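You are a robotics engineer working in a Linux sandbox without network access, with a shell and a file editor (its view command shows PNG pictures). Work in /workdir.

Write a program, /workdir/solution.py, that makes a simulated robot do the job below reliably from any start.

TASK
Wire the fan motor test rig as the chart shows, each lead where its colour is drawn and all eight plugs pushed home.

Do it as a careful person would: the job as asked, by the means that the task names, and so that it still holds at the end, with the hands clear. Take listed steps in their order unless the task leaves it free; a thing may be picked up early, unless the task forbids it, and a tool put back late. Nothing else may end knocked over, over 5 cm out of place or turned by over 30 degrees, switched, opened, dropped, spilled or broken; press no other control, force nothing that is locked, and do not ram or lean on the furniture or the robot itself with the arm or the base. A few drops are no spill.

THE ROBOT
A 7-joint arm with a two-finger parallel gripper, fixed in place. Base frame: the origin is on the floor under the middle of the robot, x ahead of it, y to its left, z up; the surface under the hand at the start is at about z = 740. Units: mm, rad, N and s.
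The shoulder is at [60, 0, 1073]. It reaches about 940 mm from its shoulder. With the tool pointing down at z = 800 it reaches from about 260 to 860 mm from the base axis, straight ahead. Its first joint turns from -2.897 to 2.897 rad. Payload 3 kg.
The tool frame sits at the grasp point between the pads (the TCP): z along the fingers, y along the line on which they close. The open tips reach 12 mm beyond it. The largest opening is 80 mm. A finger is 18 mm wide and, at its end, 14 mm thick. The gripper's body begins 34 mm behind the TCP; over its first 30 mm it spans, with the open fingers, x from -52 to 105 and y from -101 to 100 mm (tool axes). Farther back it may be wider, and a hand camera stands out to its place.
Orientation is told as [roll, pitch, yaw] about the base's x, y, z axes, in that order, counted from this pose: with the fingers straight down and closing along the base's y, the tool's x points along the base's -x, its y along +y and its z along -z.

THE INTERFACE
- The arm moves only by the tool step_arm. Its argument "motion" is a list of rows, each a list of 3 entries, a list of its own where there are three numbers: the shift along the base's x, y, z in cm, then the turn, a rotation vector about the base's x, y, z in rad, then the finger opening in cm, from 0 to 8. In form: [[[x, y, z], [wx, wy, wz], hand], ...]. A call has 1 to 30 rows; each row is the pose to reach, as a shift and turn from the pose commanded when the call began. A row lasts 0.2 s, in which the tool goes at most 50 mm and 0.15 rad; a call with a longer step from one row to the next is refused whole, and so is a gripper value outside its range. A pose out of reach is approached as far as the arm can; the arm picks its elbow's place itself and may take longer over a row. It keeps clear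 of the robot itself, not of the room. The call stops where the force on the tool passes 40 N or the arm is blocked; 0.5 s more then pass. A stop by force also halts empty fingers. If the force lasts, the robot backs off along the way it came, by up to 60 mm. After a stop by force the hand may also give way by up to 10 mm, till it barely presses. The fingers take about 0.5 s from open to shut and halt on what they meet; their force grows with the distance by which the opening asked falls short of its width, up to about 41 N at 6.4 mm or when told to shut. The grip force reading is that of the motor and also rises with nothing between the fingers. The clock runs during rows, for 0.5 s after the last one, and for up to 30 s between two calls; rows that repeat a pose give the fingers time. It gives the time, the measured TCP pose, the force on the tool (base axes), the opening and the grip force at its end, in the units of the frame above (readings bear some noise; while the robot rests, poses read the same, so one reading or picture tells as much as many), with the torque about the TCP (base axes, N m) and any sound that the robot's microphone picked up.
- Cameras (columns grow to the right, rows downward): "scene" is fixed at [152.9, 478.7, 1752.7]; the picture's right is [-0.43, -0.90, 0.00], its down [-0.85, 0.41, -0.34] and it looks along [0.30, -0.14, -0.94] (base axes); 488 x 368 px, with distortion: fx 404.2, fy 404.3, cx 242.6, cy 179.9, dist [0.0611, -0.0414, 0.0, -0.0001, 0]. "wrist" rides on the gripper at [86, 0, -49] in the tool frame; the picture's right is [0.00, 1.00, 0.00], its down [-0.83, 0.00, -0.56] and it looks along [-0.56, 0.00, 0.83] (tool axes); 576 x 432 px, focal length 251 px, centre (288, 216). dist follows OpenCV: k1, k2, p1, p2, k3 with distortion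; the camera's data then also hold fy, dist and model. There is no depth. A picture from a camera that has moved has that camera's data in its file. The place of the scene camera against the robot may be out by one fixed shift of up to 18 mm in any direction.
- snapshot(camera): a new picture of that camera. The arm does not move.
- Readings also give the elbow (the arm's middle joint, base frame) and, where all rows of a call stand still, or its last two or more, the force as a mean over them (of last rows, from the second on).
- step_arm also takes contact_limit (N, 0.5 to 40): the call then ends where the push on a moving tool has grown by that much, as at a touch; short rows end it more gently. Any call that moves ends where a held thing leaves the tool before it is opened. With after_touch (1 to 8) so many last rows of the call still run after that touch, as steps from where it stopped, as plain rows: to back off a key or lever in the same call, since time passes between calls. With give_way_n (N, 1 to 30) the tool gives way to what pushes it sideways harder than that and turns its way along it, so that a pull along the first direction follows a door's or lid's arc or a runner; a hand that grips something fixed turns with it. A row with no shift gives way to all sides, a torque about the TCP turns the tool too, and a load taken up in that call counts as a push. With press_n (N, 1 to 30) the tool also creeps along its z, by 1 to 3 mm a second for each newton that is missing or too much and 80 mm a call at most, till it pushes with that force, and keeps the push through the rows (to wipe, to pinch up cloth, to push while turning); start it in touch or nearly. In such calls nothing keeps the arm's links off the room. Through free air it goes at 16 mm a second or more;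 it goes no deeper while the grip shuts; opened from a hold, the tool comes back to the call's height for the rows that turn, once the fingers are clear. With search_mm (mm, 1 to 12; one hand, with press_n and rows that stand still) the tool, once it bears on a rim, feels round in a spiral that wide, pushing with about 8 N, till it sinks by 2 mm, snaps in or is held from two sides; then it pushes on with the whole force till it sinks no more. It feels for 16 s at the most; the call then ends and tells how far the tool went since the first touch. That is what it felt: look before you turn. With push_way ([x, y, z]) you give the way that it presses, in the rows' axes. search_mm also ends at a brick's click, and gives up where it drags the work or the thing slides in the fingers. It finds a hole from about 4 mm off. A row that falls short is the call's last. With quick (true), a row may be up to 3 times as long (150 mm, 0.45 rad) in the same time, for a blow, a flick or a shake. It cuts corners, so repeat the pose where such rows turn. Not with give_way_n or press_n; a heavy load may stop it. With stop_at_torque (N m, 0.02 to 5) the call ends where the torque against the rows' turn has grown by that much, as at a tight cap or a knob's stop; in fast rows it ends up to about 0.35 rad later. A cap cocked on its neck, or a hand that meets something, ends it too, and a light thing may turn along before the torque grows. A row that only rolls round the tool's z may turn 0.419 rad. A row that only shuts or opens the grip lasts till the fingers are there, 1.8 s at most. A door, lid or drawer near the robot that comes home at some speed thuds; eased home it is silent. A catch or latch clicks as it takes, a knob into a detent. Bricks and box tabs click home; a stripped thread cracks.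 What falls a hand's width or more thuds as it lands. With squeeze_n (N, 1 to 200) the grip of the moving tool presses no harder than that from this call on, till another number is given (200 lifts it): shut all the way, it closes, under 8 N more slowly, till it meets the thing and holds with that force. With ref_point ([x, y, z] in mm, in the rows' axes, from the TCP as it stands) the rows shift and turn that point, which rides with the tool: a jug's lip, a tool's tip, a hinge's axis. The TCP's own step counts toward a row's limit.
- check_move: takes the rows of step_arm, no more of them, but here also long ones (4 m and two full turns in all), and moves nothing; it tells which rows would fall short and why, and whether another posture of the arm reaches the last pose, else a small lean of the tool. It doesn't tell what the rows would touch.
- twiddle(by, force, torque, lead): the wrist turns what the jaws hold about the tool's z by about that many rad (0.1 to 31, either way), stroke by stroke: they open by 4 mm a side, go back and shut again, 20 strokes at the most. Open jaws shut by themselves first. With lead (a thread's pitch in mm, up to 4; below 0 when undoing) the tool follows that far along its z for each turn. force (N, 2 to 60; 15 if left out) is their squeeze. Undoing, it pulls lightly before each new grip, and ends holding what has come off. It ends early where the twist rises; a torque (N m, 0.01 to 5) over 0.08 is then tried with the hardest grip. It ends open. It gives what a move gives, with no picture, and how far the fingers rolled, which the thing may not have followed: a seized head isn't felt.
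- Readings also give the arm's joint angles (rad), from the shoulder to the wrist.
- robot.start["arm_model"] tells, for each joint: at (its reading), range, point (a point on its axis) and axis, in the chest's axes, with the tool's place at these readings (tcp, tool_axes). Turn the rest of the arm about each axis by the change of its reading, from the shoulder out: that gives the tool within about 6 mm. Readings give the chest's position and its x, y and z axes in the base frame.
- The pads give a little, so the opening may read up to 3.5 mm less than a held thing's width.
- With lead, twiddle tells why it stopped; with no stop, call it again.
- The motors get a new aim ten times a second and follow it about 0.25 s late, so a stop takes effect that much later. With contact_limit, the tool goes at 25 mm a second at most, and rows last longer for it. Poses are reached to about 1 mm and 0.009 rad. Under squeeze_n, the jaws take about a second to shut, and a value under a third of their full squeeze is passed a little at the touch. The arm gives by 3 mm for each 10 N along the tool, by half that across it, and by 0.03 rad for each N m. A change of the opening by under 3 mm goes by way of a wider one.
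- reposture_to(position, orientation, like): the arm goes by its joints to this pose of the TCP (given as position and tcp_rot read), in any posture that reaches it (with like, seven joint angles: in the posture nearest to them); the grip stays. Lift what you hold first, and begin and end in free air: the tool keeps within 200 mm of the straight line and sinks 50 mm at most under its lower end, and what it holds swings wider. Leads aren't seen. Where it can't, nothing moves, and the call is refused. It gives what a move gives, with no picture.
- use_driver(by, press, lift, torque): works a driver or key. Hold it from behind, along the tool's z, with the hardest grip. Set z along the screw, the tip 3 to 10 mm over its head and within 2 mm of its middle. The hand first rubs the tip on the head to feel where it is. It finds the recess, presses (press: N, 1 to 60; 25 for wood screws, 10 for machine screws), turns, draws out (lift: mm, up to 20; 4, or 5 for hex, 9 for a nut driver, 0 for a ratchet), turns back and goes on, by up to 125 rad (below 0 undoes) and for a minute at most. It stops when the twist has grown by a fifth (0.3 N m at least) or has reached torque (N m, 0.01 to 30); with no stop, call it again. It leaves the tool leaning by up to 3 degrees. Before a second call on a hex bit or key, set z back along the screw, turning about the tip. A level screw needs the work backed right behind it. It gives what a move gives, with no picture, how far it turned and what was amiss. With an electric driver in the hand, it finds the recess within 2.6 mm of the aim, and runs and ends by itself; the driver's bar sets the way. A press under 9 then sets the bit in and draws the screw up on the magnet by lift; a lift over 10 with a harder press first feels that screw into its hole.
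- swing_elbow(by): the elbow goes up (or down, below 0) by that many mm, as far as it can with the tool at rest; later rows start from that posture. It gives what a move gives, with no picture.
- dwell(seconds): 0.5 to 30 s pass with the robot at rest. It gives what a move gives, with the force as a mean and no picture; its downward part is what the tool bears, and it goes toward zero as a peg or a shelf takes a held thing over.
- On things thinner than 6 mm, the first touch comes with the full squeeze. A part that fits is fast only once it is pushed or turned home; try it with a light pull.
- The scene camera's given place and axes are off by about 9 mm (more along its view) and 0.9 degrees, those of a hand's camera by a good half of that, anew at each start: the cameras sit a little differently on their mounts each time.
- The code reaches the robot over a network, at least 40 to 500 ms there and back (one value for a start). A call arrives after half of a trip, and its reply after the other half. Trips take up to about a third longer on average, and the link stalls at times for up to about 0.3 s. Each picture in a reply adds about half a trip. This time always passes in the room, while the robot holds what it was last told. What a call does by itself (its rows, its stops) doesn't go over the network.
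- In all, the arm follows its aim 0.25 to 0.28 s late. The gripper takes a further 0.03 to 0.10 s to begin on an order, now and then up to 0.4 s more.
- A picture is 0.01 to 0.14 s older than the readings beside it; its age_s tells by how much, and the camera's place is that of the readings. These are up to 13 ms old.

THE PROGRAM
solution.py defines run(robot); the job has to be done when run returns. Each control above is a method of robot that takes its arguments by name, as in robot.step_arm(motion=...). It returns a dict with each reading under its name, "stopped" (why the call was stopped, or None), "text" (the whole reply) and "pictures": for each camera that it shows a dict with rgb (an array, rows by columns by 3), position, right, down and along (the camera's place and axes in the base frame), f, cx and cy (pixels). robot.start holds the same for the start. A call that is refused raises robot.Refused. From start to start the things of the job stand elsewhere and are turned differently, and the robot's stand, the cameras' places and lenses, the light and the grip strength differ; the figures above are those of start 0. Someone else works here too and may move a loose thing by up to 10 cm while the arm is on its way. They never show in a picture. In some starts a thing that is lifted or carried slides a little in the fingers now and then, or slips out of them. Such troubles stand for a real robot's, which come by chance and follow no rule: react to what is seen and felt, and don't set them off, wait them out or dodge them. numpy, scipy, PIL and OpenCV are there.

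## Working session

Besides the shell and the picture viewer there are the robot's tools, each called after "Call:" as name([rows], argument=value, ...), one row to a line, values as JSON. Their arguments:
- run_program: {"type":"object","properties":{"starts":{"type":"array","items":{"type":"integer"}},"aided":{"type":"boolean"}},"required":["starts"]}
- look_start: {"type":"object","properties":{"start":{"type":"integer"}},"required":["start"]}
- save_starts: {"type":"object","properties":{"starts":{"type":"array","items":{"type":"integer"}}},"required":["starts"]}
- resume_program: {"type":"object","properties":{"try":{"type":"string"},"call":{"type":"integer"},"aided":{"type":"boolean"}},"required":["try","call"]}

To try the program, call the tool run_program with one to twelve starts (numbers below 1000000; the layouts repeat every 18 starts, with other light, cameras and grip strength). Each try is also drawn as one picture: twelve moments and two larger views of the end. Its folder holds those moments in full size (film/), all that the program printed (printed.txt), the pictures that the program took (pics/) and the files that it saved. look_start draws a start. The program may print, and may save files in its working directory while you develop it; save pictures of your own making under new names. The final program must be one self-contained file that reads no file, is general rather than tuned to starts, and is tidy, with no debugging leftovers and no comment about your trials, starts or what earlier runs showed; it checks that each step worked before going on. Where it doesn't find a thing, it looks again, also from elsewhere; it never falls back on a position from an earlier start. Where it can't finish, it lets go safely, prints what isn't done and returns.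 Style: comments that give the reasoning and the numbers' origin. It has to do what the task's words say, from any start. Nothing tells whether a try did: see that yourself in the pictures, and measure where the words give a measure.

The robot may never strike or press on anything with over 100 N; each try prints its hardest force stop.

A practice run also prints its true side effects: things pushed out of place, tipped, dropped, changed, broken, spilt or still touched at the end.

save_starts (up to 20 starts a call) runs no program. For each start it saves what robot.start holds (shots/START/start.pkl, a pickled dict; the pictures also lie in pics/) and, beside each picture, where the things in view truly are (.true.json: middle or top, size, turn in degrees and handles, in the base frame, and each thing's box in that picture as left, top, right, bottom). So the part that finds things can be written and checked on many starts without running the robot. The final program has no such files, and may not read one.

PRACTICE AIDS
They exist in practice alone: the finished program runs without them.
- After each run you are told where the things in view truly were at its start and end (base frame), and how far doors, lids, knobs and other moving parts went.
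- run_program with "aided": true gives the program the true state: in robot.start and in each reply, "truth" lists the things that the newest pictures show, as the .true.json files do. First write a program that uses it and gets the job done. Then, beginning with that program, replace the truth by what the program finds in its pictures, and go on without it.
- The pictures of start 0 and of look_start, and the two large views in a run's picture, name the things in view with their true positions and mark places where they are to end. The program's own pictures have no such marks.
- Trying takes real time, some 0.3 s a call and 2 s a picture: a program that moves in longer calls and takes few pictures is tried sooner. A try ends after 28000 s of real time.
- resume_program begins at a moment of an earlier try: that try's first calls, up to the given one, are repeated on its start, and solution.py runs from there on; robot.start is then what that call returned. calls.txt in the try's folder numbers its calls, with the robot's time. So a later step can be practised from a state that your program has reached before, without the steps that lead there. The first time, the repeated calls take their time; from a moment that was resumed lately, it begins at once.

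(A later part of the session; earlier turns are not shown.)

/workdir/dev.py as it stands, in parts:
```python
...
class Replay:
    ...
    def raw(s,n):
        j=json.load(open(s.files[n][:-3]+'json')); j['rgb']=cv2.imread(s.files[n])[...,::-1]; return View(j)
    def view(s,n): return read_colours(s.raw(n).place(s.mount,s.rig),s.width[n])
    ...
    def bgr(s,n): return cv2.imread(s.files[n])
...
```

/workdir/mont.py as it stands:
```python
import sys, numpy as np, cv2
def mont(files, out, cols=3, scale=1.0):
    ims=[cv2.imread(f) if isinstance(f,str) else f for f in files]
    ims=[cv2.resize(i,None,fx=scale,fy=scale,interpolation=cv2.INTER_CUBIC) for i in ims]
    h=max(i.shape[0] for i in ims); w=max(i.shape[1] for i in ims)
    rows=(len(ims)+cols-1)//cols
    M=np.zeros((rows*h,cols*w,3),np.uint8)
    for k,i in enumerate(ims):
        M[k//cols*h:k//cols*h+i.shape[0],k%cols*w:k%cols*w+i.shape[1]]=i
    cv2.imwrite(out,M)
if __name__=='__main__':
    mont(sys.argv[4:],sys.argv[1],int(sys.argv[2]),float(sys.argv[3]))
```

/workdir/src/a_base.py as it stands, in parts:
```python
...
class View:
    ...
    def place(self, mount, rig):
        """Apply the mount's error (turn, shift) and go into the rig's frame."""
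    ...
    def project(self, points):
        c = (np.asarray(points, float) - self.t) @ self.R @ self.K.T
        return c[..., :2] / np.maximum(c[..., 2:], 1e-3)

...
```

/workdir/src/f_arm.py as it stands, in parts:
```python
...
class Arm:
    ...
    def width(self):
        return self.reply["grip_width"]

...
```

```bash
cd /workdir && python lh.py 023 9 | cut -c1-200 | head -50; ls runs/023_start9 | head -60 | tr '\n' ' '
```

```text
9 45 C blue c-0.6 at[-64 -261 39] h138 t0 a0 q0.7 s2.5 sock6; w13.4; seat h30 c0.6; P15 z81.0 snap [0 0 -6]; H0.1; IN
9 106 C yel c0.5 at[-60 162 36] h162 t13 a0 q0.7 s2.6 sock0; w13.3; seat h30 c0.8; P15 z84.5 snap [0 -1 -6]; H-0.0; IN
9 175 F red c3.4 at[-52 383 30] h45 t0 g72(hid0); w2.5; dn[-212 275 30]
9 211 C red c2.0 at[-169 245 7] h27 t13 a-76 q0.6 s1.8 sock2; w13.4; seat h174 c2.3; X[1,1,2]; P15 z87.8 [4 2 -11]; P28 z81.3 snap; H0.2; IN
9 273 F black c3.7 at[-180 -92 4] h83 t0 g60(hid15); w3.2; dn[-178 -199 30] X[-1,0,0]
9 326 F black c4.2 at[-104 0 29] h76 t0 g54(hid0); w2.3; dn[-174 -46 30]
9 378 C black c3.2 at[-137 -185 15] h20 t11 a55 q0.5 s1.3 sock7; w13.2; seat h5 c1.0; SWEEP; P15 z81.3 snap [-1 -2 -7]; H0.1; IN
9 460 L black c5.2 at[-157 -11 7] h-21 t0 a90 q0.5 s1.0; X[-1,0,2]; w13.1; laid T [-182 -46] h-30
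9 516 F yel c4.7 at[-88 20 26] h8 t0 g69(hid0); w2.5; dn[-209 33 30]
9 568 C yel c3.5 at[-195 42 7] h167 t13 a-76 q0.6 s1.4 sock4; w13.5; seat h-174 c4.1; P15 z85.2 snap [-2 0 -17]; H0.2; IN
9 640 C black c3.4 at[-193 -43 7] h156 t14 a-76 q0.5 s0.6 sock3; w13.0; seat h174 c0.5; SWEEP; X[0,-2,0]; P15 z84.9 [-1 -1 -12]; P28 z80.5 snap; H0.1; IN
9 726! F red c6.1 at[-60 182 23] h90 t0 g127(hid0); take F! w 16.0 off [0.1 -0.5 5.4]
9 766! F red c7.3 at[-58 201 42] h75 t0 g103(hid0); w3.0; X[1,1,-3]; X[2,2,-2]; dn[-54 218 112]
9 812! F red c6.0 at[-52 238 72] h67 t0 g75(hid0); w3.5; X[1,2,-3]; ARC; dn[-45 261 88]
9 858! F red c6.3 at[-37 285 57] h64 t0 g44(hid0); X[-1,0,3]; take F! w 16.0 off [1.1 0.4 5.3]
9 897! F red c7.5 at[-48 77 59] h0 t0 g317(hid0); w2.7; X[3,0,-3]; dn[-41 176 150]
9 942! F red c8.3 at[-30 281 63] h27 t0 g59(hid0); X[-2,-1,4]; take F! w 16.4 off [-0.4 0 9.4]
9 978! F blue c6.9 at[25 -241 55] h28 t0 g318(hid0); w2.9; ARC; X[1,-1,-2]; dn[21 -234 95]
9 1024! F blue c6.8 at[40 -215 70] h30 t0 g303(hid0); w2.6; X[1,-2,-3]; ARC; X[0,-2,-1]; dn[39 -214 90]
9 1070! F blue c7.2 at[29 -220 89] h53 t0 g320(hid0); w2.5; X[1,-2,-2]; ARC; X[1,-2,-2]; dn[29 -219 104]
9 1116! F blue c7.8 at[25 -217 92] h-96 t0 g319(hid0); w2.9; X[0,-2,-3]; ARC; X[0,-2,-1]; dn[25 -216 98]
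9 1162 F red c9.2 at[-24 287 57] h74 t0 g44(hid0); w2.9; dn[-165 263 30]
9 1204 F red c6.9 at[-146 235 6] h-30 t0 g70(hid0); w2.6; dn[-187 188 30]
9 1246 C red c2.1 at[-191 234 7] h206 t13 a-76 q0.7 s2.0 sock1; w13.1; seat h174 c1.2; X[2,2,1]; P15 z86.5 [-1 0 -7]; P28 z84.0; X[0,0,2]; snap; H1.4; IN
9 1310! F blue c9.1 at[26 -214 89] h94 t0 g322(hid0); w3.2; X[1,-2,-3]; ARC; X[1,-1,-2]; dn[25 -214 98]
9 1359! F blue c9.5 at[40 -186 73] h-121 t24 g278(hid0); w2.8; X[2,-3,-4]; ARC; X[3,-2,-2]; dn[34 -182 97]
9 1408! F blue c9.2 at[37 -179 85] h80 t0 g277(hid0); w3.1; X[3,-2,-3]; ARC; X[1,-3,-2]; dn[32 -175 109]
9 1456! F blue c10.0 at[38 -173 87] h-92 t0 g268(hid0); w3.0; X[2,-2,-4]; ARC; X[2,-3,-2]; dn[33 -169 108]
calls.txt film film.png log.pkl log.txt pics plan0045.png plan0106.png plan0175.png plan0211.png plan0273.png plan0326.png plan0378.png plan0460.png plan0516.png plan0568.png plan0640.png plan0726.png plan0766.png plan0812.png plan0858.png plan0897.png plan0942.png plan0978.png plan1024.png plan1070.png plan1116.png plan1162.png plan1204.png plan1246.png plan1310.png plan1359.png plan1408.png plan1456.png plan1501.png printed.txt solution.py 
```

```bash
cd /workdir && python - <<'P'
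import cv2,numpy as np
a=[cv2.imread('runs/023_start9/plan%04d.png'%n) for n in (45,978)]
cv2.imwrite('v/a.png',np.vstack(a))
P
python - <<'P'
from dev import *
R=Replay('023_9')
for n in (45,978):
    st=R.states[n]
    print(n,[(p[0],p[1].round(),p[2][:,0].round(1),round(p[3],2)) for p in st['loose']])
P
```

```text
45 [('red', array([ 37., 316.,   7.]), array([0.4, 0.9, 0. ]), np.float64(0.74)), ('red', array([ -8., 349.,   7.]), array([0.8, 0.7, 0. ]), np.float64(0.63)), ('yellow', array([-60., 162.,  36.]), array([ 0.1, -0.2, -1. ]), np.float64(0.7)), ('yellow', array([-55.,  44.,   9.]), array([ 0.2, -1. ,  0.1]), np.float64(0.67)), ('blue', array([ -64., -261.,   39.]), array([ 0.,  0., -1.]), np.float64(0.7))]
978 [('red', array([-28., 304.,   9.]), array([ 0.7,  0.7, -0.1]), np.float64(0.69)), ('blue', array([-59., -34.,  10.]), array([ 0. , -1. , -0.1]), np.float64(0.76))]
```

View /workdir/v/a.png

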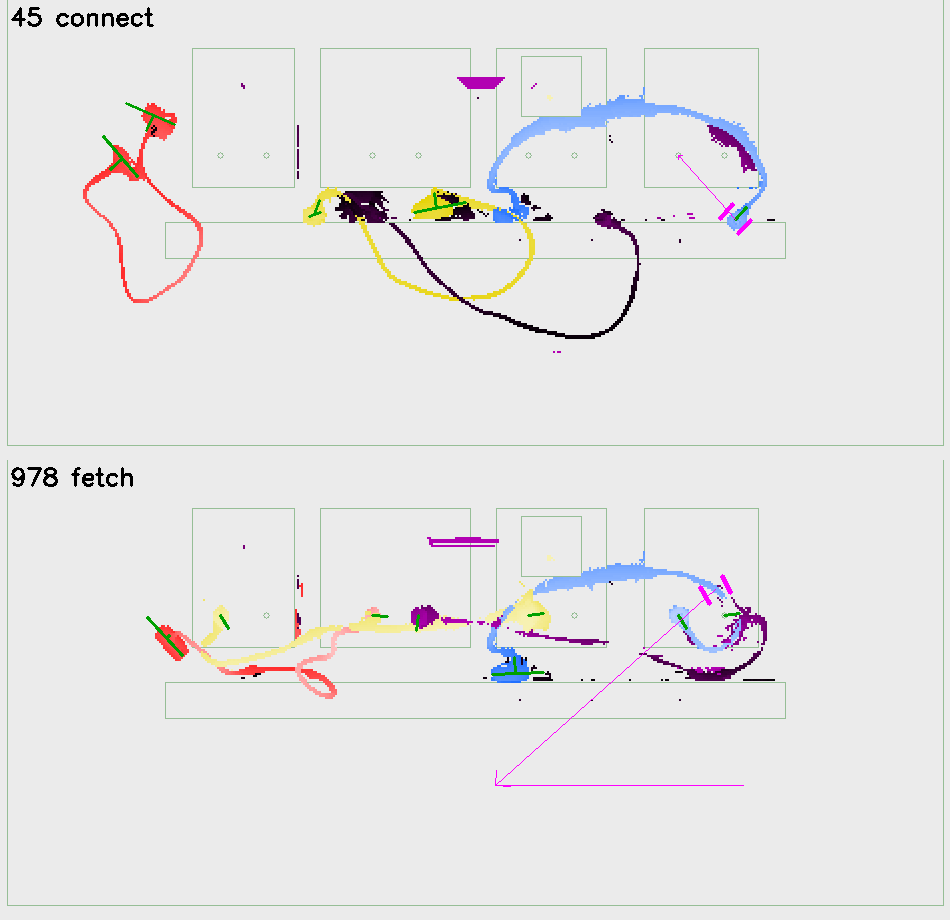

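```bash
cd /workdir && python lh.py 023 17 8 | cut -c1-170 | grep -v "^$" | awk '{print}' | sed 's/; w1[0-9.]*;/;/; s/seat h[-0-9]* c[0-9.]*;//' | head -70
```

```text
17 45 C yel c0.8 at[-47 10 37] h-6 t8 a0 q0.6 s2.4 sock4;  P15 z86.4 snap [-4 -2 -18]; H0.1; IN
17 112 F black c4.4 at[-93 -25 40] h119 t0 g108(hid15); w2.8; dn[-200 -10 30]
17 167 F blue c3.8 at[-87 -182 33] h42 t0 g125(hid0); w2.6; dn[-195 -226 30]
17 207 F black c3.0 at[-244 9 53] h-16 t0 g91(hid72); w2.4; dn[-154 215 30]
17 259 C blue c1.9 at[-52 -164 25] h-6 t0 a-60 q0.7 s1.4 sock6;  P15 z82.0 snap [0 0 -16]; unw; H0.2; IN
17 321 C blue c2.1 at[-138 -109 7] h19 t13 a-76 q0.7 s2.0 sock5;  P15 z81.3 snap [-2 -1 -17]; unw; H0.1; IN
17 385 F black c5.3 at[-64 40 48] h139 t0 g55(hid15); w2.8; dn[-187 -109 30]
17 438! C black c2.3 at[-188 -134 7] h17 t13 a-76 q0.4 s1.5 sock3; HARD40; chk; short by 9.0;  P15 z80.1 [0 -2 -3]; P28 z78.2 snap; unw; H3.5; inse
17 514 C black c-1.0 at[0 57 72] h6 t0 a0 q1.0 s1.0 sock3; pop;  SWEEP; P15 z76.6 [0 -1 -4]; P28 z73.7 snap; H-0.1; IN
17 601! C black c2.4 at[-166 83 7] h-41 t13 a-76 q0.5 s1.4 sock7; SLIP; the commanded pose is F [-0.4,0.9,-0.2] w 0.; held F! w 0.2 [6 -3 24] dt2 > [6 -3 24] dt2; 
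17 655! C black c3.6 at[-165 93 7] h-44 t14 a-76 q0.5 s1.5 sock7;  P15 z87.1 [-3 -1 -3]; P28 z82.4 snap; pop; thud; H-23.8; insert F!
17 728 F red c4.6 at[-63 297 23] h89 t0 g56(hid0); w2.8; dn[-210 229 30]
17 777 C red c2.1 at[-169 248 7] h74 t13 a-76 q0.7 s1.9 sock1;  P15 z82.4 snap [-2 -2 -18]; H-0.0; IN
17 844 F black c5.0 at[-86 -84 83] h8 t0 g157(hid15); w3.1; dn[-172 -83 30]
17 896! C black c3.7 at[-164 -113 7] h-68 t14 a-76 q0.5 s0.4 sock7;  P15 z81.9 snap [2 1 -12]; pop; H-23.1; insert F!
17 967! F red c4.6 at[-90 55 52] h46 t0 g176(hid0); w2.9; X[-1,4,-2]; dn[-131 -3 144]
17 1016! F red c5.0 at[-130 -5 34] h11 t0 g154(hid0); w3.3; X[-1,4,-2]; dn[-134 -5 155]
17 1065 F red c5.5 at[-156 -12 28] h-51 t24 g36(hid0); w3.2; dn[-192 -4 30]
17 1113 L red c6.4 at[-164 -18 7] h60 t0 a90 q0.6 s1.2; laid T [-190 12] h-75
17 1166 C red c0.9 at[-193 25 20] h0 t38 a15 q0.6 s1.7 sock2;  P15 z87.7 [-1 -1 -11]; P28 z82.6 snap; unw; H0.2; IN
17 1232 F yel c5.7 at[-96 144 24] h185 t0 g113(hid0); w3.0; dn[-190 114 30]
17 1283 C yel c2.4 at[-162 156 7] h-57 t13 a-76 q0.7 s1.9 sock0;  P15 z80.5 snap [0 -2 -18]; unw; H0.0; IN
17 1360! F black c7.3 at[-23 0 77] h-77 t0 g308(hid170); w2.5; X[-1,1,-4]; X[-1,4,-4]; dn[-28 -13 128]
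17 1415! F black c9.4 at[-44 -92 59] h-115 t24 g256(hid15); w2.4; X[-1,5,-3]; dn[-64 -94 147]
17 1470! F black c8.6 at[-52 -24 76] h71 t0 g328(hid20); w2.7; X[-1,3,-3]; ARC; X[-1,6,-5]; dn[-42 -23 104]
17 1524! F black c9.4 at[-71 -61 58] h55 t0 g279(hid23); w2.9; X[-3,6,-4]; dn[-44 -63 145]
17 1577! F black c9.2 at[-56 -48 111] h72 t0 g303(hid15); w2.8; X[-2,6,-4]; dn[-28 -41 145]
17 1630! F black c10.4 at[-53 -48 112] h-113 t24 g314(hid15); w2.8; X[-1,4,-4]; dn[-28 -39 147]
17 1685! F black c11.5 at[-58 -58 99] h30 t0 g305(hid15); w3.1; X[-2,6,-5]; dn[-36 -51 148]
17 1738! F black c12.6 at[-53 -52 115] h-91 t0 g335(hid15); w3.2; pop; dn[-35 -46 151]
8 45 C yel c-0.5 at[-64 -83 40] h4 t16 a-15 q0.7 s2.6 sock4;  P15 z81.7 snap [-1 0 -16]; H-0.3; IN
8 110 C blue c0.5 at[-61 -236 40] h1 t5 a0 q0.6 s2.8 sock5;  P15 z80.2 snap [0 0 -16]; H-0.1; IN
8 179 F red c3.6 at[-9 356 19] h-61 t0 g103(hid0); w3.0; dn[-201 219 30]
8 217 C red c3.4 at[-153 186 7] h140 t13 a-76 q0.7 s1.8 sock2;  P15 z83.3 snap [0 0 -6]; H-0.3; IN
8 280 F red c3.9 at[-72 233 38] h66 t0 g73(hid0); w2.9; dn[-192 233 30]
8 324 L red c5.2 at[-183 181 7] h69 t0 a90 q0.7 s1.8; laid T [-183 255] h-30
8 372 C red c2.0 at[-207 253 7] h189 t14 a-76 q0.7 s1.7 sock1;  P15 z83.3 snap [0 0 -6]; H-0.3; IN
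8 442 F black c5.1 at[-100 -159 36] h-13 t0 g39(hid15); w3.3; dn[-148 40 30]
8 535! F yel c5.3 at[-71 -43 55] h3 t0 g238(hid15); w3.1; X[1,4,1]; dn[-170 -120 64] X[1,4,1]; X[1,4,2]
8 581 F blue c4.7 at[-81 -1 33] h-47 t0 g108(hid0); w3.1; dn[-187 -70 30]
8 633! F yel c5.2 at[-64 -104 52] h44 t0 g122(hid0); w3.1; X[0,3,-3]; ARC; X[0,5,-2]; dn[-63 -104 90]
8 683! F yel c5.6 at[-124 -108 39] h-10 t0 g175(hid0); w3.1; X[3,0,-1]; dn[-154 107 135]
8 775 C blue c2.0 at[-60 284 32] h118 t44 a15 q0.6 s1.2 sock5;  P15 z89.2 [-2 -1 -11]; P28 z79.3 snap; H-0.3; IN
8 847 C black c3.5 at[-183 222 7] h20 t13 a-76 q0.6 s1.4 sock3;  P15 z78.5 snap [0 0 -6]; H-0.3; IN
8 911 C blue c2.8 at[-220 109 7] h86 t34 a55 q0.7 s1.7 sock6;  P15 z82.9 snap [1 1 -7]; H-0.3; IN
8 978! F black c6.2 at[-6 -173 58] h58 t0 g54(hid15); take F! w 16.2 off [1.4 -0.1 13.2]
8 1024! F black c6.0 at[-19 -64 77] h106 t24 g294(hid135); w3.0; X[0,3,-4]; dn[-17 -3 168]
8 1078! F black c5.3 at[27 -100 113] h-87 t0 g187(hid84); w3.0; X[-2,4,-2]; dn[-81 -116 181]
8 1173! C black c2.6 at[-88 143 29] h34 t21 a-68 q0.7 s0.9 sock3; X[0,0,2]; take F! w 28.0 off [0.2 1.1 13.1]
8 1219 C black c4.1 at[-94 146 32] h-141 t52 a45 q0.6 s1.6 sock3;  P15 z93.7 [-2 -4 -12]; P28 z86.3 snap; unw; H-0.4; IN
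8 1295! F black c5.6 at[34 90 91] h117 t0 g330(hid124); w3.1; X[-1,1,-4]; X[-1,2,-3]; dn[-42 4 143]
8 1350! F black c5.0 at[-16 -30 120] h-8 t0 g218(hid170); w3.0; X[-1,3,-2]; dn[-46 -32 174]
8 1403! F black c5.8 at[-52 -45 108] h-5 t0 g242(hid170); w3.0; X[0,3,-3]; dn[-46 -32 179]
8 1452! F black c6.4 at[-14 -37 88] h7 t0 g206(hid170); w2.6; X[-1,3,-2]; dn[-85 -81 177]
8 1503! F black c6.6 at[-76 -91 82] h47 t0 g197(hid15); w2.9; X[-1,5,-3]; dn[-97 -86 192]
8 1597! C black c3.2 at[-2 76 69] h74 t10 a45 q0.4 s0.5 sock3; X[-9,-1,-6]; X[0,1,3]
8 1655! F black c7.5 at[20 -98 115] h0 t0 g171(hid164); w3.2; X[-4,7,-4]; dn[-119 -260 258]
```

```bash
cd /workdir && python - <<'P'
import cv2,numpy as np
a=[cv2.imread('runs/023_start%s/plan%04d.png'%(s,n))[20:360] for s,n in ((17,896),(17,1360),(8,45),(8,978))]
cv2.imwrite('v/a.png',np.vstack(a))
P
python t31.py 023_17:1360:-10,-150,20:70:50 023_8:978:-10,-160,20:70:50 && cp v/a.png v/b.png; python - <<'P'
import cv2,numpy as np
a=[cv2.imread('/workdir/runs/023_start%s/plan%04d.png'%(s,n))[20:360] for s,n in ((17,896),(17,1360),(8,45),(8,978))]
cv2.imwrite('/workdir/v/a.png',np.vstack(a))
P
```

```text
(no output)
```

View /workdir/v/a.png

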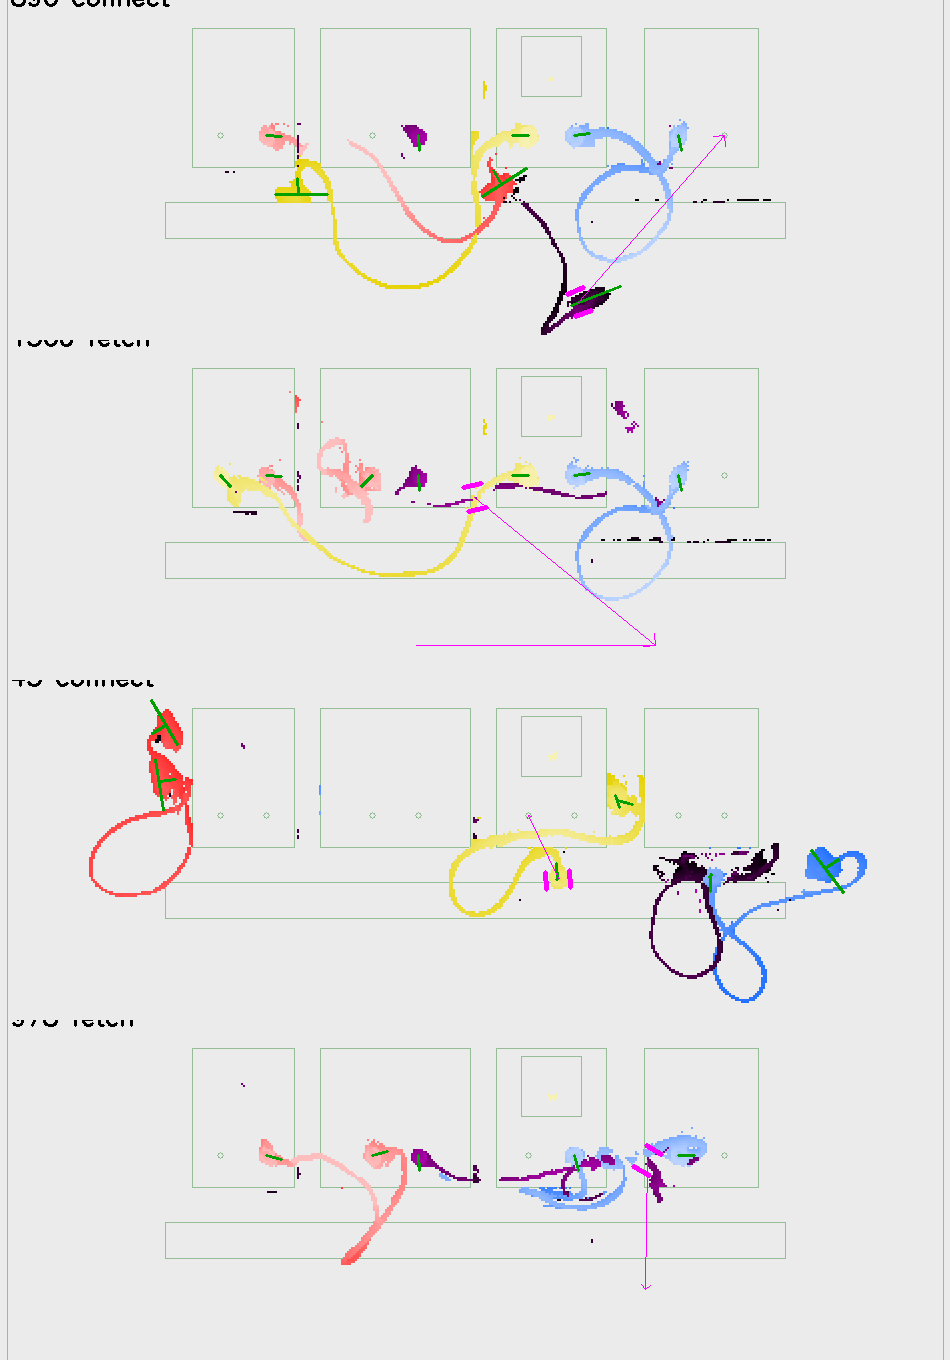

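View /workdir/v/b.png

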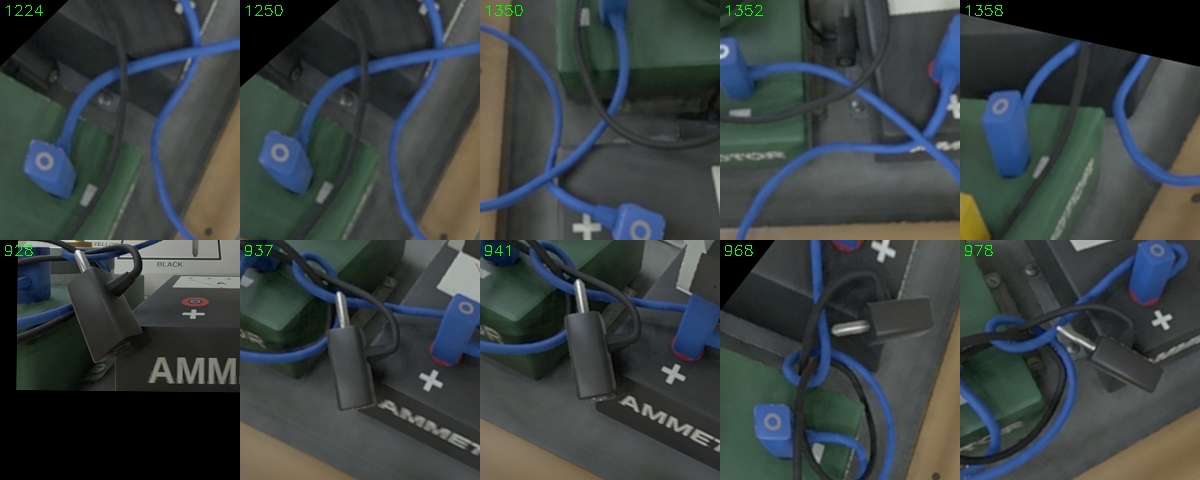

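```bash
cd /workdir && grep -A22 "^\[896 " runs/023_start17/log.txt | cut -c1-170; grep -n "" runs/023_start17/calls.txt | sed -n 905,925p | cut -c1-150; ls runs/023_start8/film; python - <<'P'
from dev import *
R=Replay('023_17')
ns=[n for n in R.files if 655<n<690][:4]+[n for n in R.files if 896<n<935][:4]
print(ns)
R8=Replay('023_8'); n8=[n for n in R8.files if 700<n<740][::2][:4]; print(n8)
ims=[R.bgr(n) for n in ns]+[R8.bgr(n) for n in n8]
for im,n in zip(ims,ns+n8): cv2.putText(im,str(n),(5,25),0,.9,(0,255,0),2)
ims=[cv2.resize(im,(432,324)) for im in ims]
cv2.imwrite('v/a.png',np.vstack([np.hstack(ims[i:i+4]) for i in (0,4,8)]))
P
```

```text
[896 2444s] STEP connect black c3.7 at[-164 -113    7] h-68 t14 a-76 q0.55 s0.4 sock7 err[-1.9 -0.1 -1.5] dt0
[903 2463s]   take True w 18.5 off [2.2 0.7 2.4]
[906 2467s]   held True w 18.5 [-4  1  5] dt3 > [-4  1  5] dt3 
[910 2489s]   seat h-167 c1.1
[912 2490s]   held True w 18.0 [-4  2  5] dt-1 > [-4  2  5] dt-1 
[914 2493s]    stop: CONTACT  F [-0.1, -1.3, 0.3] w 18.0
[915 2501s]   P15 z81.9 F-1 snap [  2   1 -12]
[918 2506s]    stop:  pop F [0.2, 0.6, -1.2] w 27.5
[927 2534s]   HOME 7 False -7.4 F1 light -23.1 true []
[927 2534s]   insert False
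[927 2534s]   -> False q [ 0.3  0.6 -0.   1.7  0.   0.8 -0.5]
[961 2597s] rough fetch red c4.5 at[-87  59  55] h44 t0 hang178(hid0) end[-44 -23   6] pz57.1 spot[-170.  -20.]
[967 2628s] STEP fetch red c4.6 at[-90  55  52] h46 t0 hang176(hid0) end[-44 -23   6] pz54.2 spot[-170.  -20.] 
[974 2645s]   take True w 2.9 off [0.7 0.  1.7]
[976 2653s]    stop: CONTACT  F [-1.1, 4.3, -1.7] w 2.9
[977 2662s]   set_down [-131.6   -3.6  144.1] w 2.9
[980 2674s]   -> False q [ 0.4  0.1  0.2  2.5 -0.   0.5 -1. ]
[1010 2728s] rough fetch red c4.8 at[-104  -29   31] h12 t0 hang57(hid0) end[-73 -10  36] pz34.9 spot[-196.9  -43.2]
[1016 2754s] STEP fetch red c5.0 at[-130   -5   34] h11 t0 hang154(hid0) end[-72 -10  36] pz35.8 spot[-178.2  -19.9] 
[1023 2772s]   take True w 3.3 off [1.  0.7 1.2]
[1025 2782s]    stop: CONTACT  F [-1.0, 3.8, -2.0] w 3.3
[1026 2789s]   set_down [-134.8   -5.1  155.9] w 3.3
[1029 2801s]   -> False q [ 0.3  0.1  0.2  2.5 -0.1  0.5 -0.3]
905:905 2467.0 s step_arm
906:906 2467.7 s snapshot
907:907 2472.9 s step_arm
908:908 2473.6 s check_move
909:909 2481.6 s step_arm
910:910 2488.7 s step_arm
911:911 2490.4 s step_arm
912:912 2491.1 s snapshot
913:913 2493.4 s step_arm
914:914 2496.8 s step_arm
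915:915 2500.9 s step_arm
916:916 2504.1 s step_arm
917:917 2506.3 s step_arm
918:918 2509.2 s step_arm
919:919 2514.4 s step_arm
920:920 2515.7 s step_arm
921:921 2520.1 s step_arm
922:922 2520.7 s snapshot
923:923 2523.7 s step_arm
924:924 2527.7 s step_arm
925:925 2530.8 s step_arm
00_0s.png
01_84s.png
02_206s.png
03_334s.png
04_524s.png
05_1016s.png
06_1255s.png
07_1725s.png
08_2125s.png
09_2612s.png
10_3566s.png
11_3772s.png
[659, 665, 672, 683, 900, 906, 912, 922]
[701, 705, 709, 713]
```

View /workdir/v/a.png

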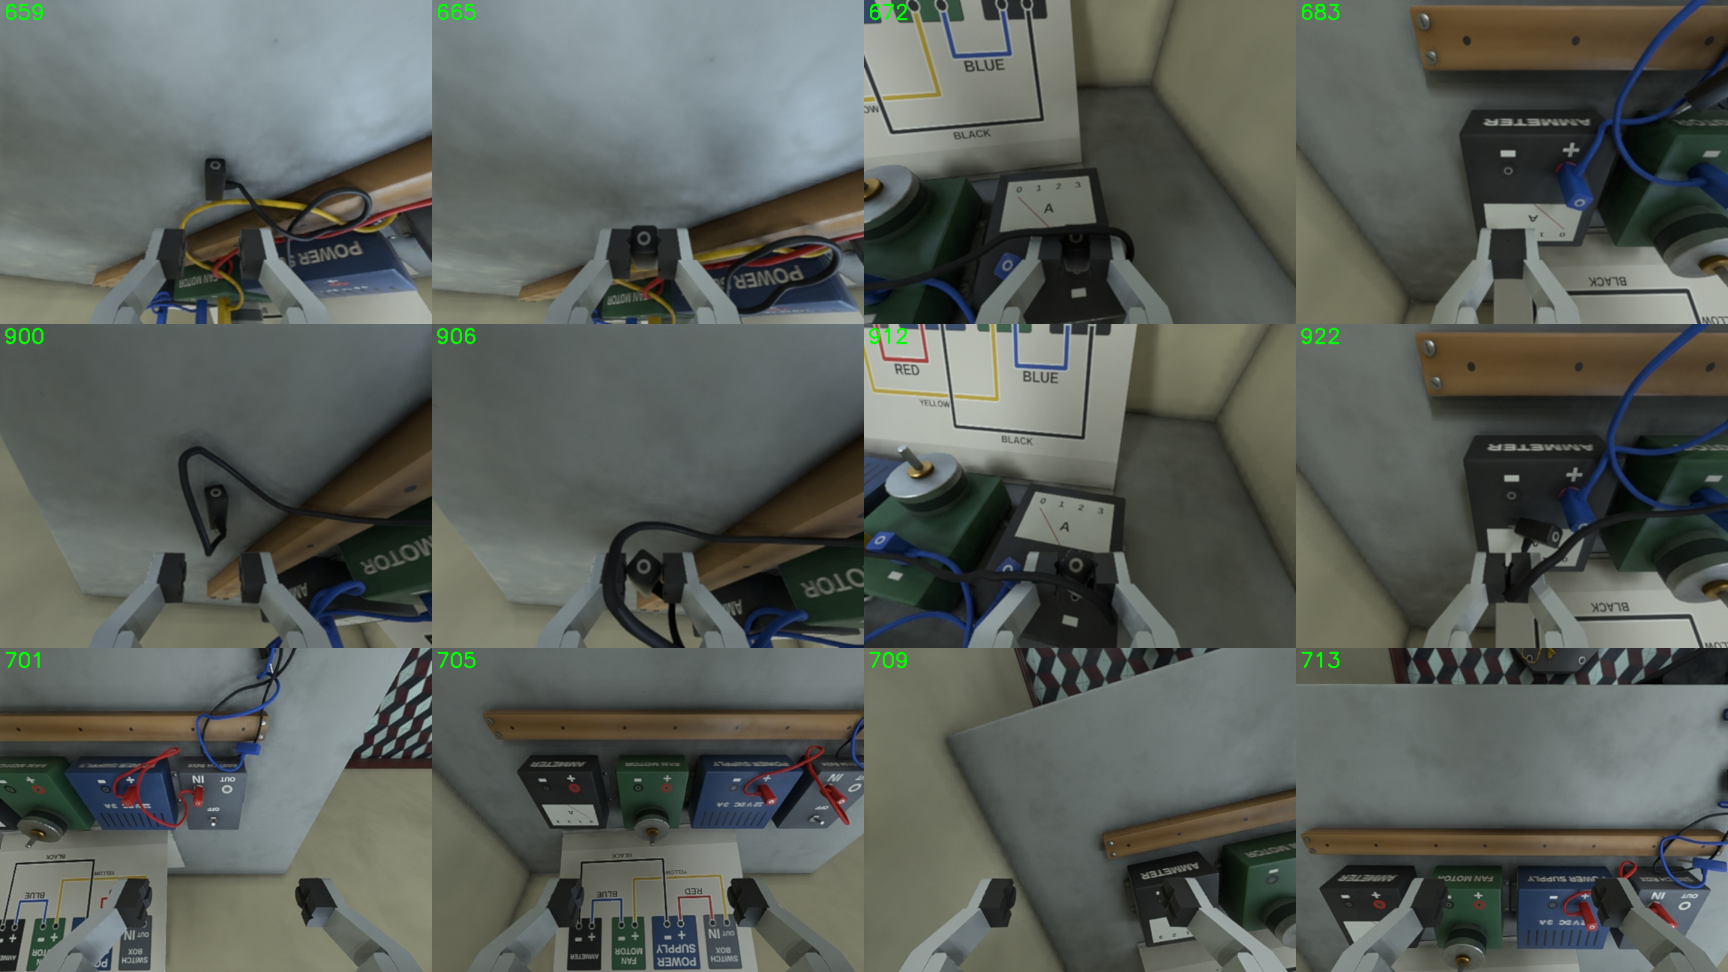

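```bash
cd /workdir && grep -A12 "^\[683 " runs/023_start8/log.txt | cut -c1-170; python - <<'P'
from dev import *
R8=Replay('023_8'); n8=[n for n in R8.files if 676<n<702][-6:]; print(n8)
ims=[R8.bgr(n) for n in n8]
for im,n in zip(ims,n8): cv2.putText(im,str(n),(5,25),0,.9,(0,255,0),2)
ims+=[cv2.imread('runs/023_start8/film/'+f) for f in ('07_1725s.png','08_2125s.png','11_3772s.png')]
print(ims[-1].shape)
ims=[cv2.resize(im,(576,432)) for im in ims]
cv2.imwrite('v/a.png',np.vstack([np.hstack(ims[i:i+3]) for i in (0,3,6)]))
P
```

```text
[683 1496s] STEP fetch yellow c5.6 at[-124 -108   39] h-10 t0 hang175(hid0) end[ -29 -157    8] pz41.3 spot[-170.  140.] 
[690 1517s]   take True w 3.1 off [ 0.6 -0.6 -0.5]
[692 1528s]    stop: CONTACT  F [3.4, 0.5, -1.0] w 3.2
[693 1544s]   set_down [-154.3  107.   135.7] w 3.4
[696 1555s]   -> False q [ 1.7  0.3 -1.   2.4  0.5  0.6 -0.2]
[697 1556s]   unwind [-154.3  107.   135. ] [ 1.7  0.3 -1.   2.4  0.5  0.6 -0.2]
[698 1556s]    stop:  pop F [0.1, -0.5, -0.3] w 27.9
[736 1636s]   HOME 4 False -8.4 F0 light -25.2 true []
[769 1689s] rough connect blue c0.9 at[-60 284  33] h119 t41 a15 q0.64 s1.5 sock5
[775 1717s] STEP connect blue c2.0 at[-60 284  32] h118 t44 a15 q0.64 s1.2 sock5 err[ 0.9 -1.7  1. ] dt4
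[783 1739s]   take True w 13.4 off [-0.8 -1.3 -0.3]
[786 1743s]   held True w 13.4 [1 1 0] dt5 > [1 1 0] dt5 
[790 1771s]   seat h18 c0.6
[677, 679, 681, 683, 687, 701]
(400, 640, 3)
```

View /workdir/v/a.png

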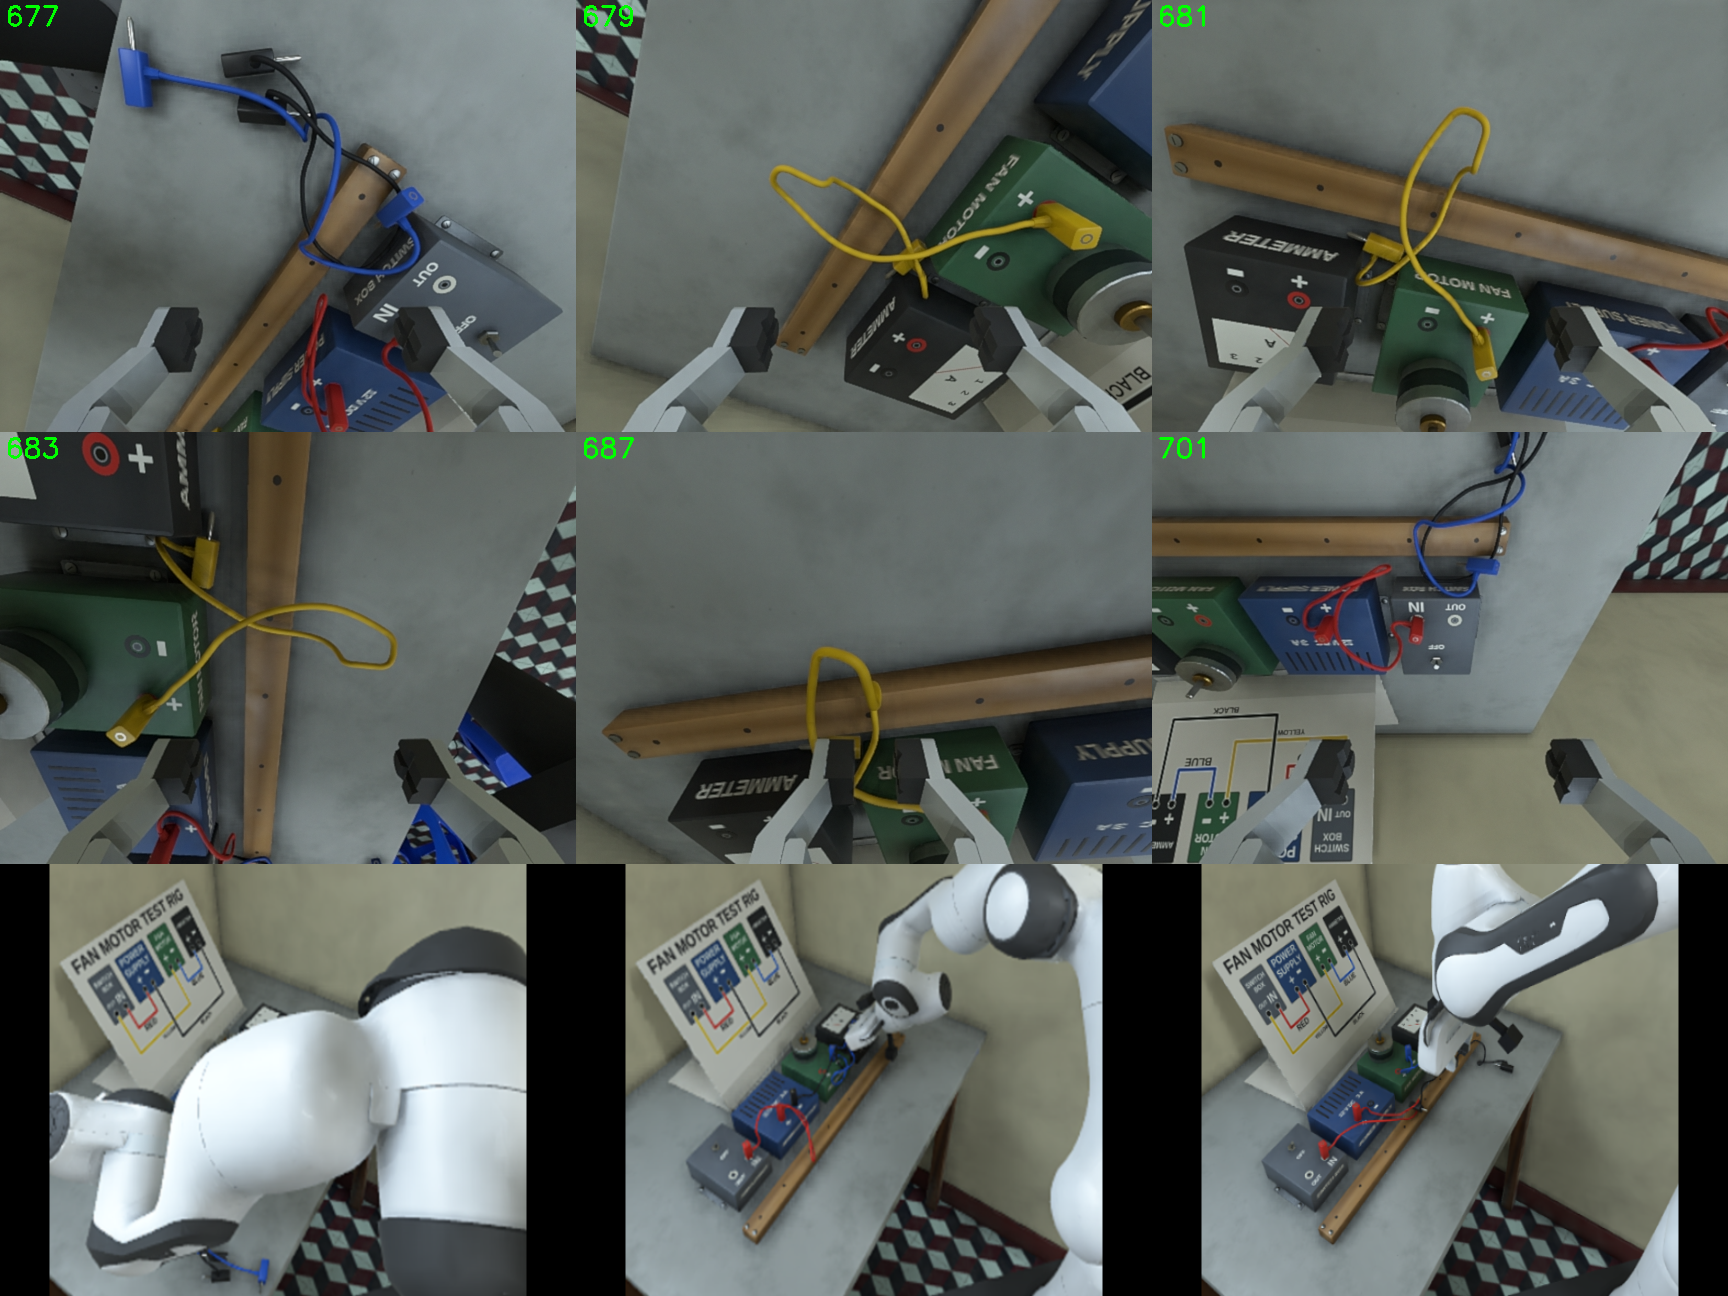

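```bash
cd /workdir && python - <<'P'
from dev import *
R8=Replay('023_8'); R=Replay('023_17')
a=R8.bgr(677)[280:432,30:230]; b=R.bgr(922)[240:392,190:390]; c=R.bgr(672)[260:412,190:390]; d=R.bgr(906)[240:392,190:390]
f=lambda im:np.clip(255*(cv2.resize(im,None,fx=3,fy=3,interpolation=cv2.INTER_CUBIC)/255.)**.55,0,255).astype('u1')
cv2.imwrite('v/a.png',np.vstack([np.hstack([f(a),f(b)]),np.hstack([f(c),f(d)])]))
P
cat > t40.py <<'P'
from dev import *
# colour on the fingers in pictures with an empty hand
def finger_mask(view,opening,rim=-1.0):
    sections=((12+rim,0,14),(-9,0,14),(-28,10,25),(-40,10,27))
    blocks=[[(x,side*(opening/2+y),z) for z,inner,outer in pair for y in (inner-rim,outer+rim) for x in (-9-rim,9+rim)] for pair in zip(sections,sections[1:]) for side in (-1,1)]
    mask=np.zeros(view.size[::-1],'u1')
    for block in blocks:
        px=view.project(np.array(block)@view.tool_R.T+view.tool_p); cv2.fillConvexPoly(mask,cv2.convexHull(np.round(px).astype('i4')),1)
    return mask>0
if __name__=='__main__':
  for d in sorted(glob.glob('runs/023_*')+glob.glob('runs/018_*')):
    if not os.path.exists(d+'/log.pkl'): continue
    R=Replay('/workdir/'+d); ns=[n for n in R.files if R.width[n]>70]
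    I=np.array([R.bgr(n)[290:] for n in ns]); v=R.raw(ns[3]).place(R.mount,R.rig); m=finger_mask(v,80,-2.5)[290:]
    L=np.log(I[:,m].astype('f4')+10); L-=np.median(L,1)[:,None]; D=L-np.median(L,0)
    ch=np.hypot(D[...,2]-D[...,1],D[...,1]-D[...,0]); col=(ch>.45).sum(1); dark=(D.mean(-1)<-.8).sum(1)
    print(d,len(ns),m.sum(),'col',[(ns[k],int(col[k])) for k in np.flatnonzero(col>60)][:8],'dark',[(ns[k],int(dark[k])) for k in np.flatnonzero(dark>100)][:8])
P
python t40.py
```

```text
runs/018_start0 437 14828 col [(6, 170), (10, 151), (12, 146), (16, 666), (18, 280), (33, 64), (37, 662), (55, 122)] dark [(8, 348), (18, 212), (20, 178), (22, 444), (24, 199), (53, 281), (62, 260), (64, 234)]
runs/018_start10 573 15357 col [(22, 99), (37, 233), (78, 271), (115, 75), (123, 135), (125, 701), (162, 91), (179, 68)] dark [(6, 237), (10, 188), (22, 216), (37, 156), (63, 163), (65, 137), (67, 102), (112, 103)]
runs/018_start13 338 12054 col [(18, 142), (37, 399), (75, 327), (85, 241), (89, 177), (122, 321), (130, 594), (161, 237)] dark [(8, 131), (16, 215), (37, 228), (66, 207), (89, 323), (113, 198), (126, 102), (130, 169)]
runs/018_start2 181 17372 col [(12, 173), (14, 80), (16, 1183), (20, 80), (22, 137), (26, 105), (33, 89), (37, 1018)] dark [(8, 380), (10, 254), (16, 127), (18, 245), (20, 129), (22, 138), (24, 223), (33, 294)]
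runs/018_start3 424 17334 col [(16, 950), (18, 75), (20, 95), (26, 143), (33, 139), (37, 962), (75, 212), (83, 571)] dark [(8, 535), (10, 412), (24, 150), (37, 102), (66, 444), (68, 221), (81, 150), (83, 228)]
runs/018_start5 380 15390 col [(14, 67), (16, 853), (18, 131), (37, 361), (62, 67), (78, 376), (109, 90), (115, 64)] dark [(8, 151), (10, 111), (33, 283), (35, 101), (68, 149), (78, 368), (109, 105), (111, 119)]
runs/018_start7 345 15028 col [(16, 986), (18, 358), (20, 72), (37, 111), (77, 1064), (122, 412), (126, 68), (132, 93)] dark [(8, 466), (24, 156), (33, 231), (35, 302), (37, 435), (66, 494), (71, 173), (109, 127)]
runs/018_start9 438 15921 col [(14, 105), (16, 868), (18, 124), (28, 126), (35, 124), (79, 79), (81, 544), (121, 81)] dark [(8, 146), (24, 146), (35, 217), (37, 409), (66, 252), (75, 119), (83, 111), (85, 218)]
runs/023_start11 304 14322 col [(8, 166), (14, 144), (16, 182), (18, 119), (20, 400), (24, 130), (26, 388), (28, 87)] dark [(4, 630), (12, 103), (14, 209), (16, 595), (18, 201), (24, 436), (26, 352), (28, 197)]
runs/023_start12 407 13985 col [(4, 164), (8, 142), (16, 202), (20, 378), (26, 269), (43, 111), (45, 430), (60, 174)] dark [(14, 256), (16, 273), (18, 339), (24, 343), (26, 177), (28, 163), (30, 105), (45, 166)]
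runs/023_start16 415 17669 col [(4, 356), (6, 84), (10, 221), (24, 430), (28, 260), (45, 251), (77, 207), (81, 159)] dark [(6, 182), (12, 189), (14, 153), (16, 489), (18, 409), (24, 145), (28, 164), (30, 326)]
runs/023_start17 574 13644 col [(4, 163), (6, 103), (10, 220), (16, 88), (24, 171), (26, 364), (34, 81), (45, 219)] dark [(6, 231), (14, 119), (16, 375), (24, 110), (30, 212), (43, 126), (79, 200), (89, 195)]
runs/023_start4 384 15858 col [(4, 226), (8, 235), (14, 164), (18, 154), (20, 215), (24, 758), (26, 381), (28, 89)] dark [(6, 217), (14, 185), (16, 475), (18, 267), (28, 206), (30, 213), (80, 283), (86, 177)]
runs/023_start8 556 12802 col [(4, 131), (6, 375), (10, 243), (14, 161), (20, 186), (24, 722), (26, 565), (43, 163)] dark [(16, 218), (30, 232), (32, 209), (45, 262), (91, 413), (96, 119), (98, 201), (100, 204)]
runs/023_start9 463 15862 col [(4, 398), (8, 82), (22, 89), (24, 867), (26, 114), (36, 80), (43, 116), (45, 69)] dark [(4, 344), (16, 211), (18, 198), (32, 157), (43, 233), (45, 451), (77, 163), (87, 192)]
```

View /workdir/v/a.png

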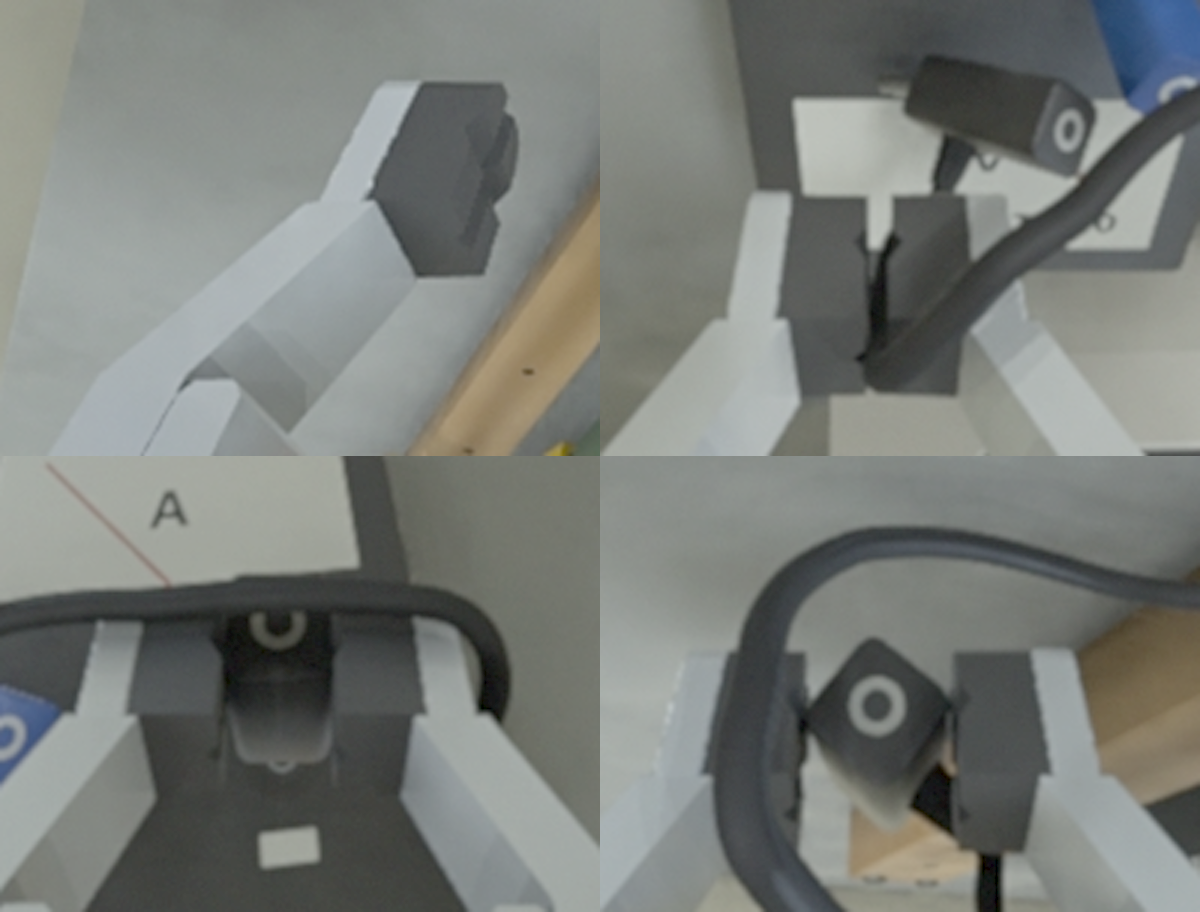

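```bash
cd /workdir && grep -h "real" runs/023_*/printed.txt | sed 's/.*|//' ; python - <<'P'
from dev import *
ims=[]
for run in ('023_8','023_17','023_4','023_12'):
    R=Replay(run); ns=[n for n in R.files if R.width[n]>70][:40]
    I=np.array([R.bgr(n)[280:400] for n in ns]); med=np.median(I,0).astype('u1')
    v=R.raw(ns[3]).place(R.mount,R.rig); k=3
    im=np.clip(255*(cv2.resize(med,None,fx=k,fy=k,interpolation=cv2.INTER_CUBIC)/255.)**.6,0,255).astype('u1')
    for s in (-1,1):
        for quad in ([(9,0,12),(9,10,12),(9,10,-9),(9,0,-9)],[(9,0,-9),(9,10,-9),(-9,10,-9),(-9,0,-9)]):
            P=np.array([(x,s*(R.width[ns[3]]/2+y),z) for x,y,z in quad])@v.tool_R.T+v.tool_p
            cv2.polylines(im,[((v.project(P)+.5-[0,280])*k).astype('i4')],True,(0,255,0),1)
    ims.append(np.hstack([im[:,100*k:230*k],im[:,346*k:476*k]]))
cv2.imwrite('v/a.png',np.vstack([np.hstack(ims[:2]),np.hstack(ims[2:])]))
P
```

```text
 calls 1139 sim 2740 real 4489
 calls 1488 sim 3925 real 5590
 calls 1409 sim 3244 real 4910
 calls 1827 sim 4669 real 6126
 calls 1353 sim 3596 real 5299
 calls 1705 sim 3772 real 7251
 calls 1501 sim 3527 real 5129
```

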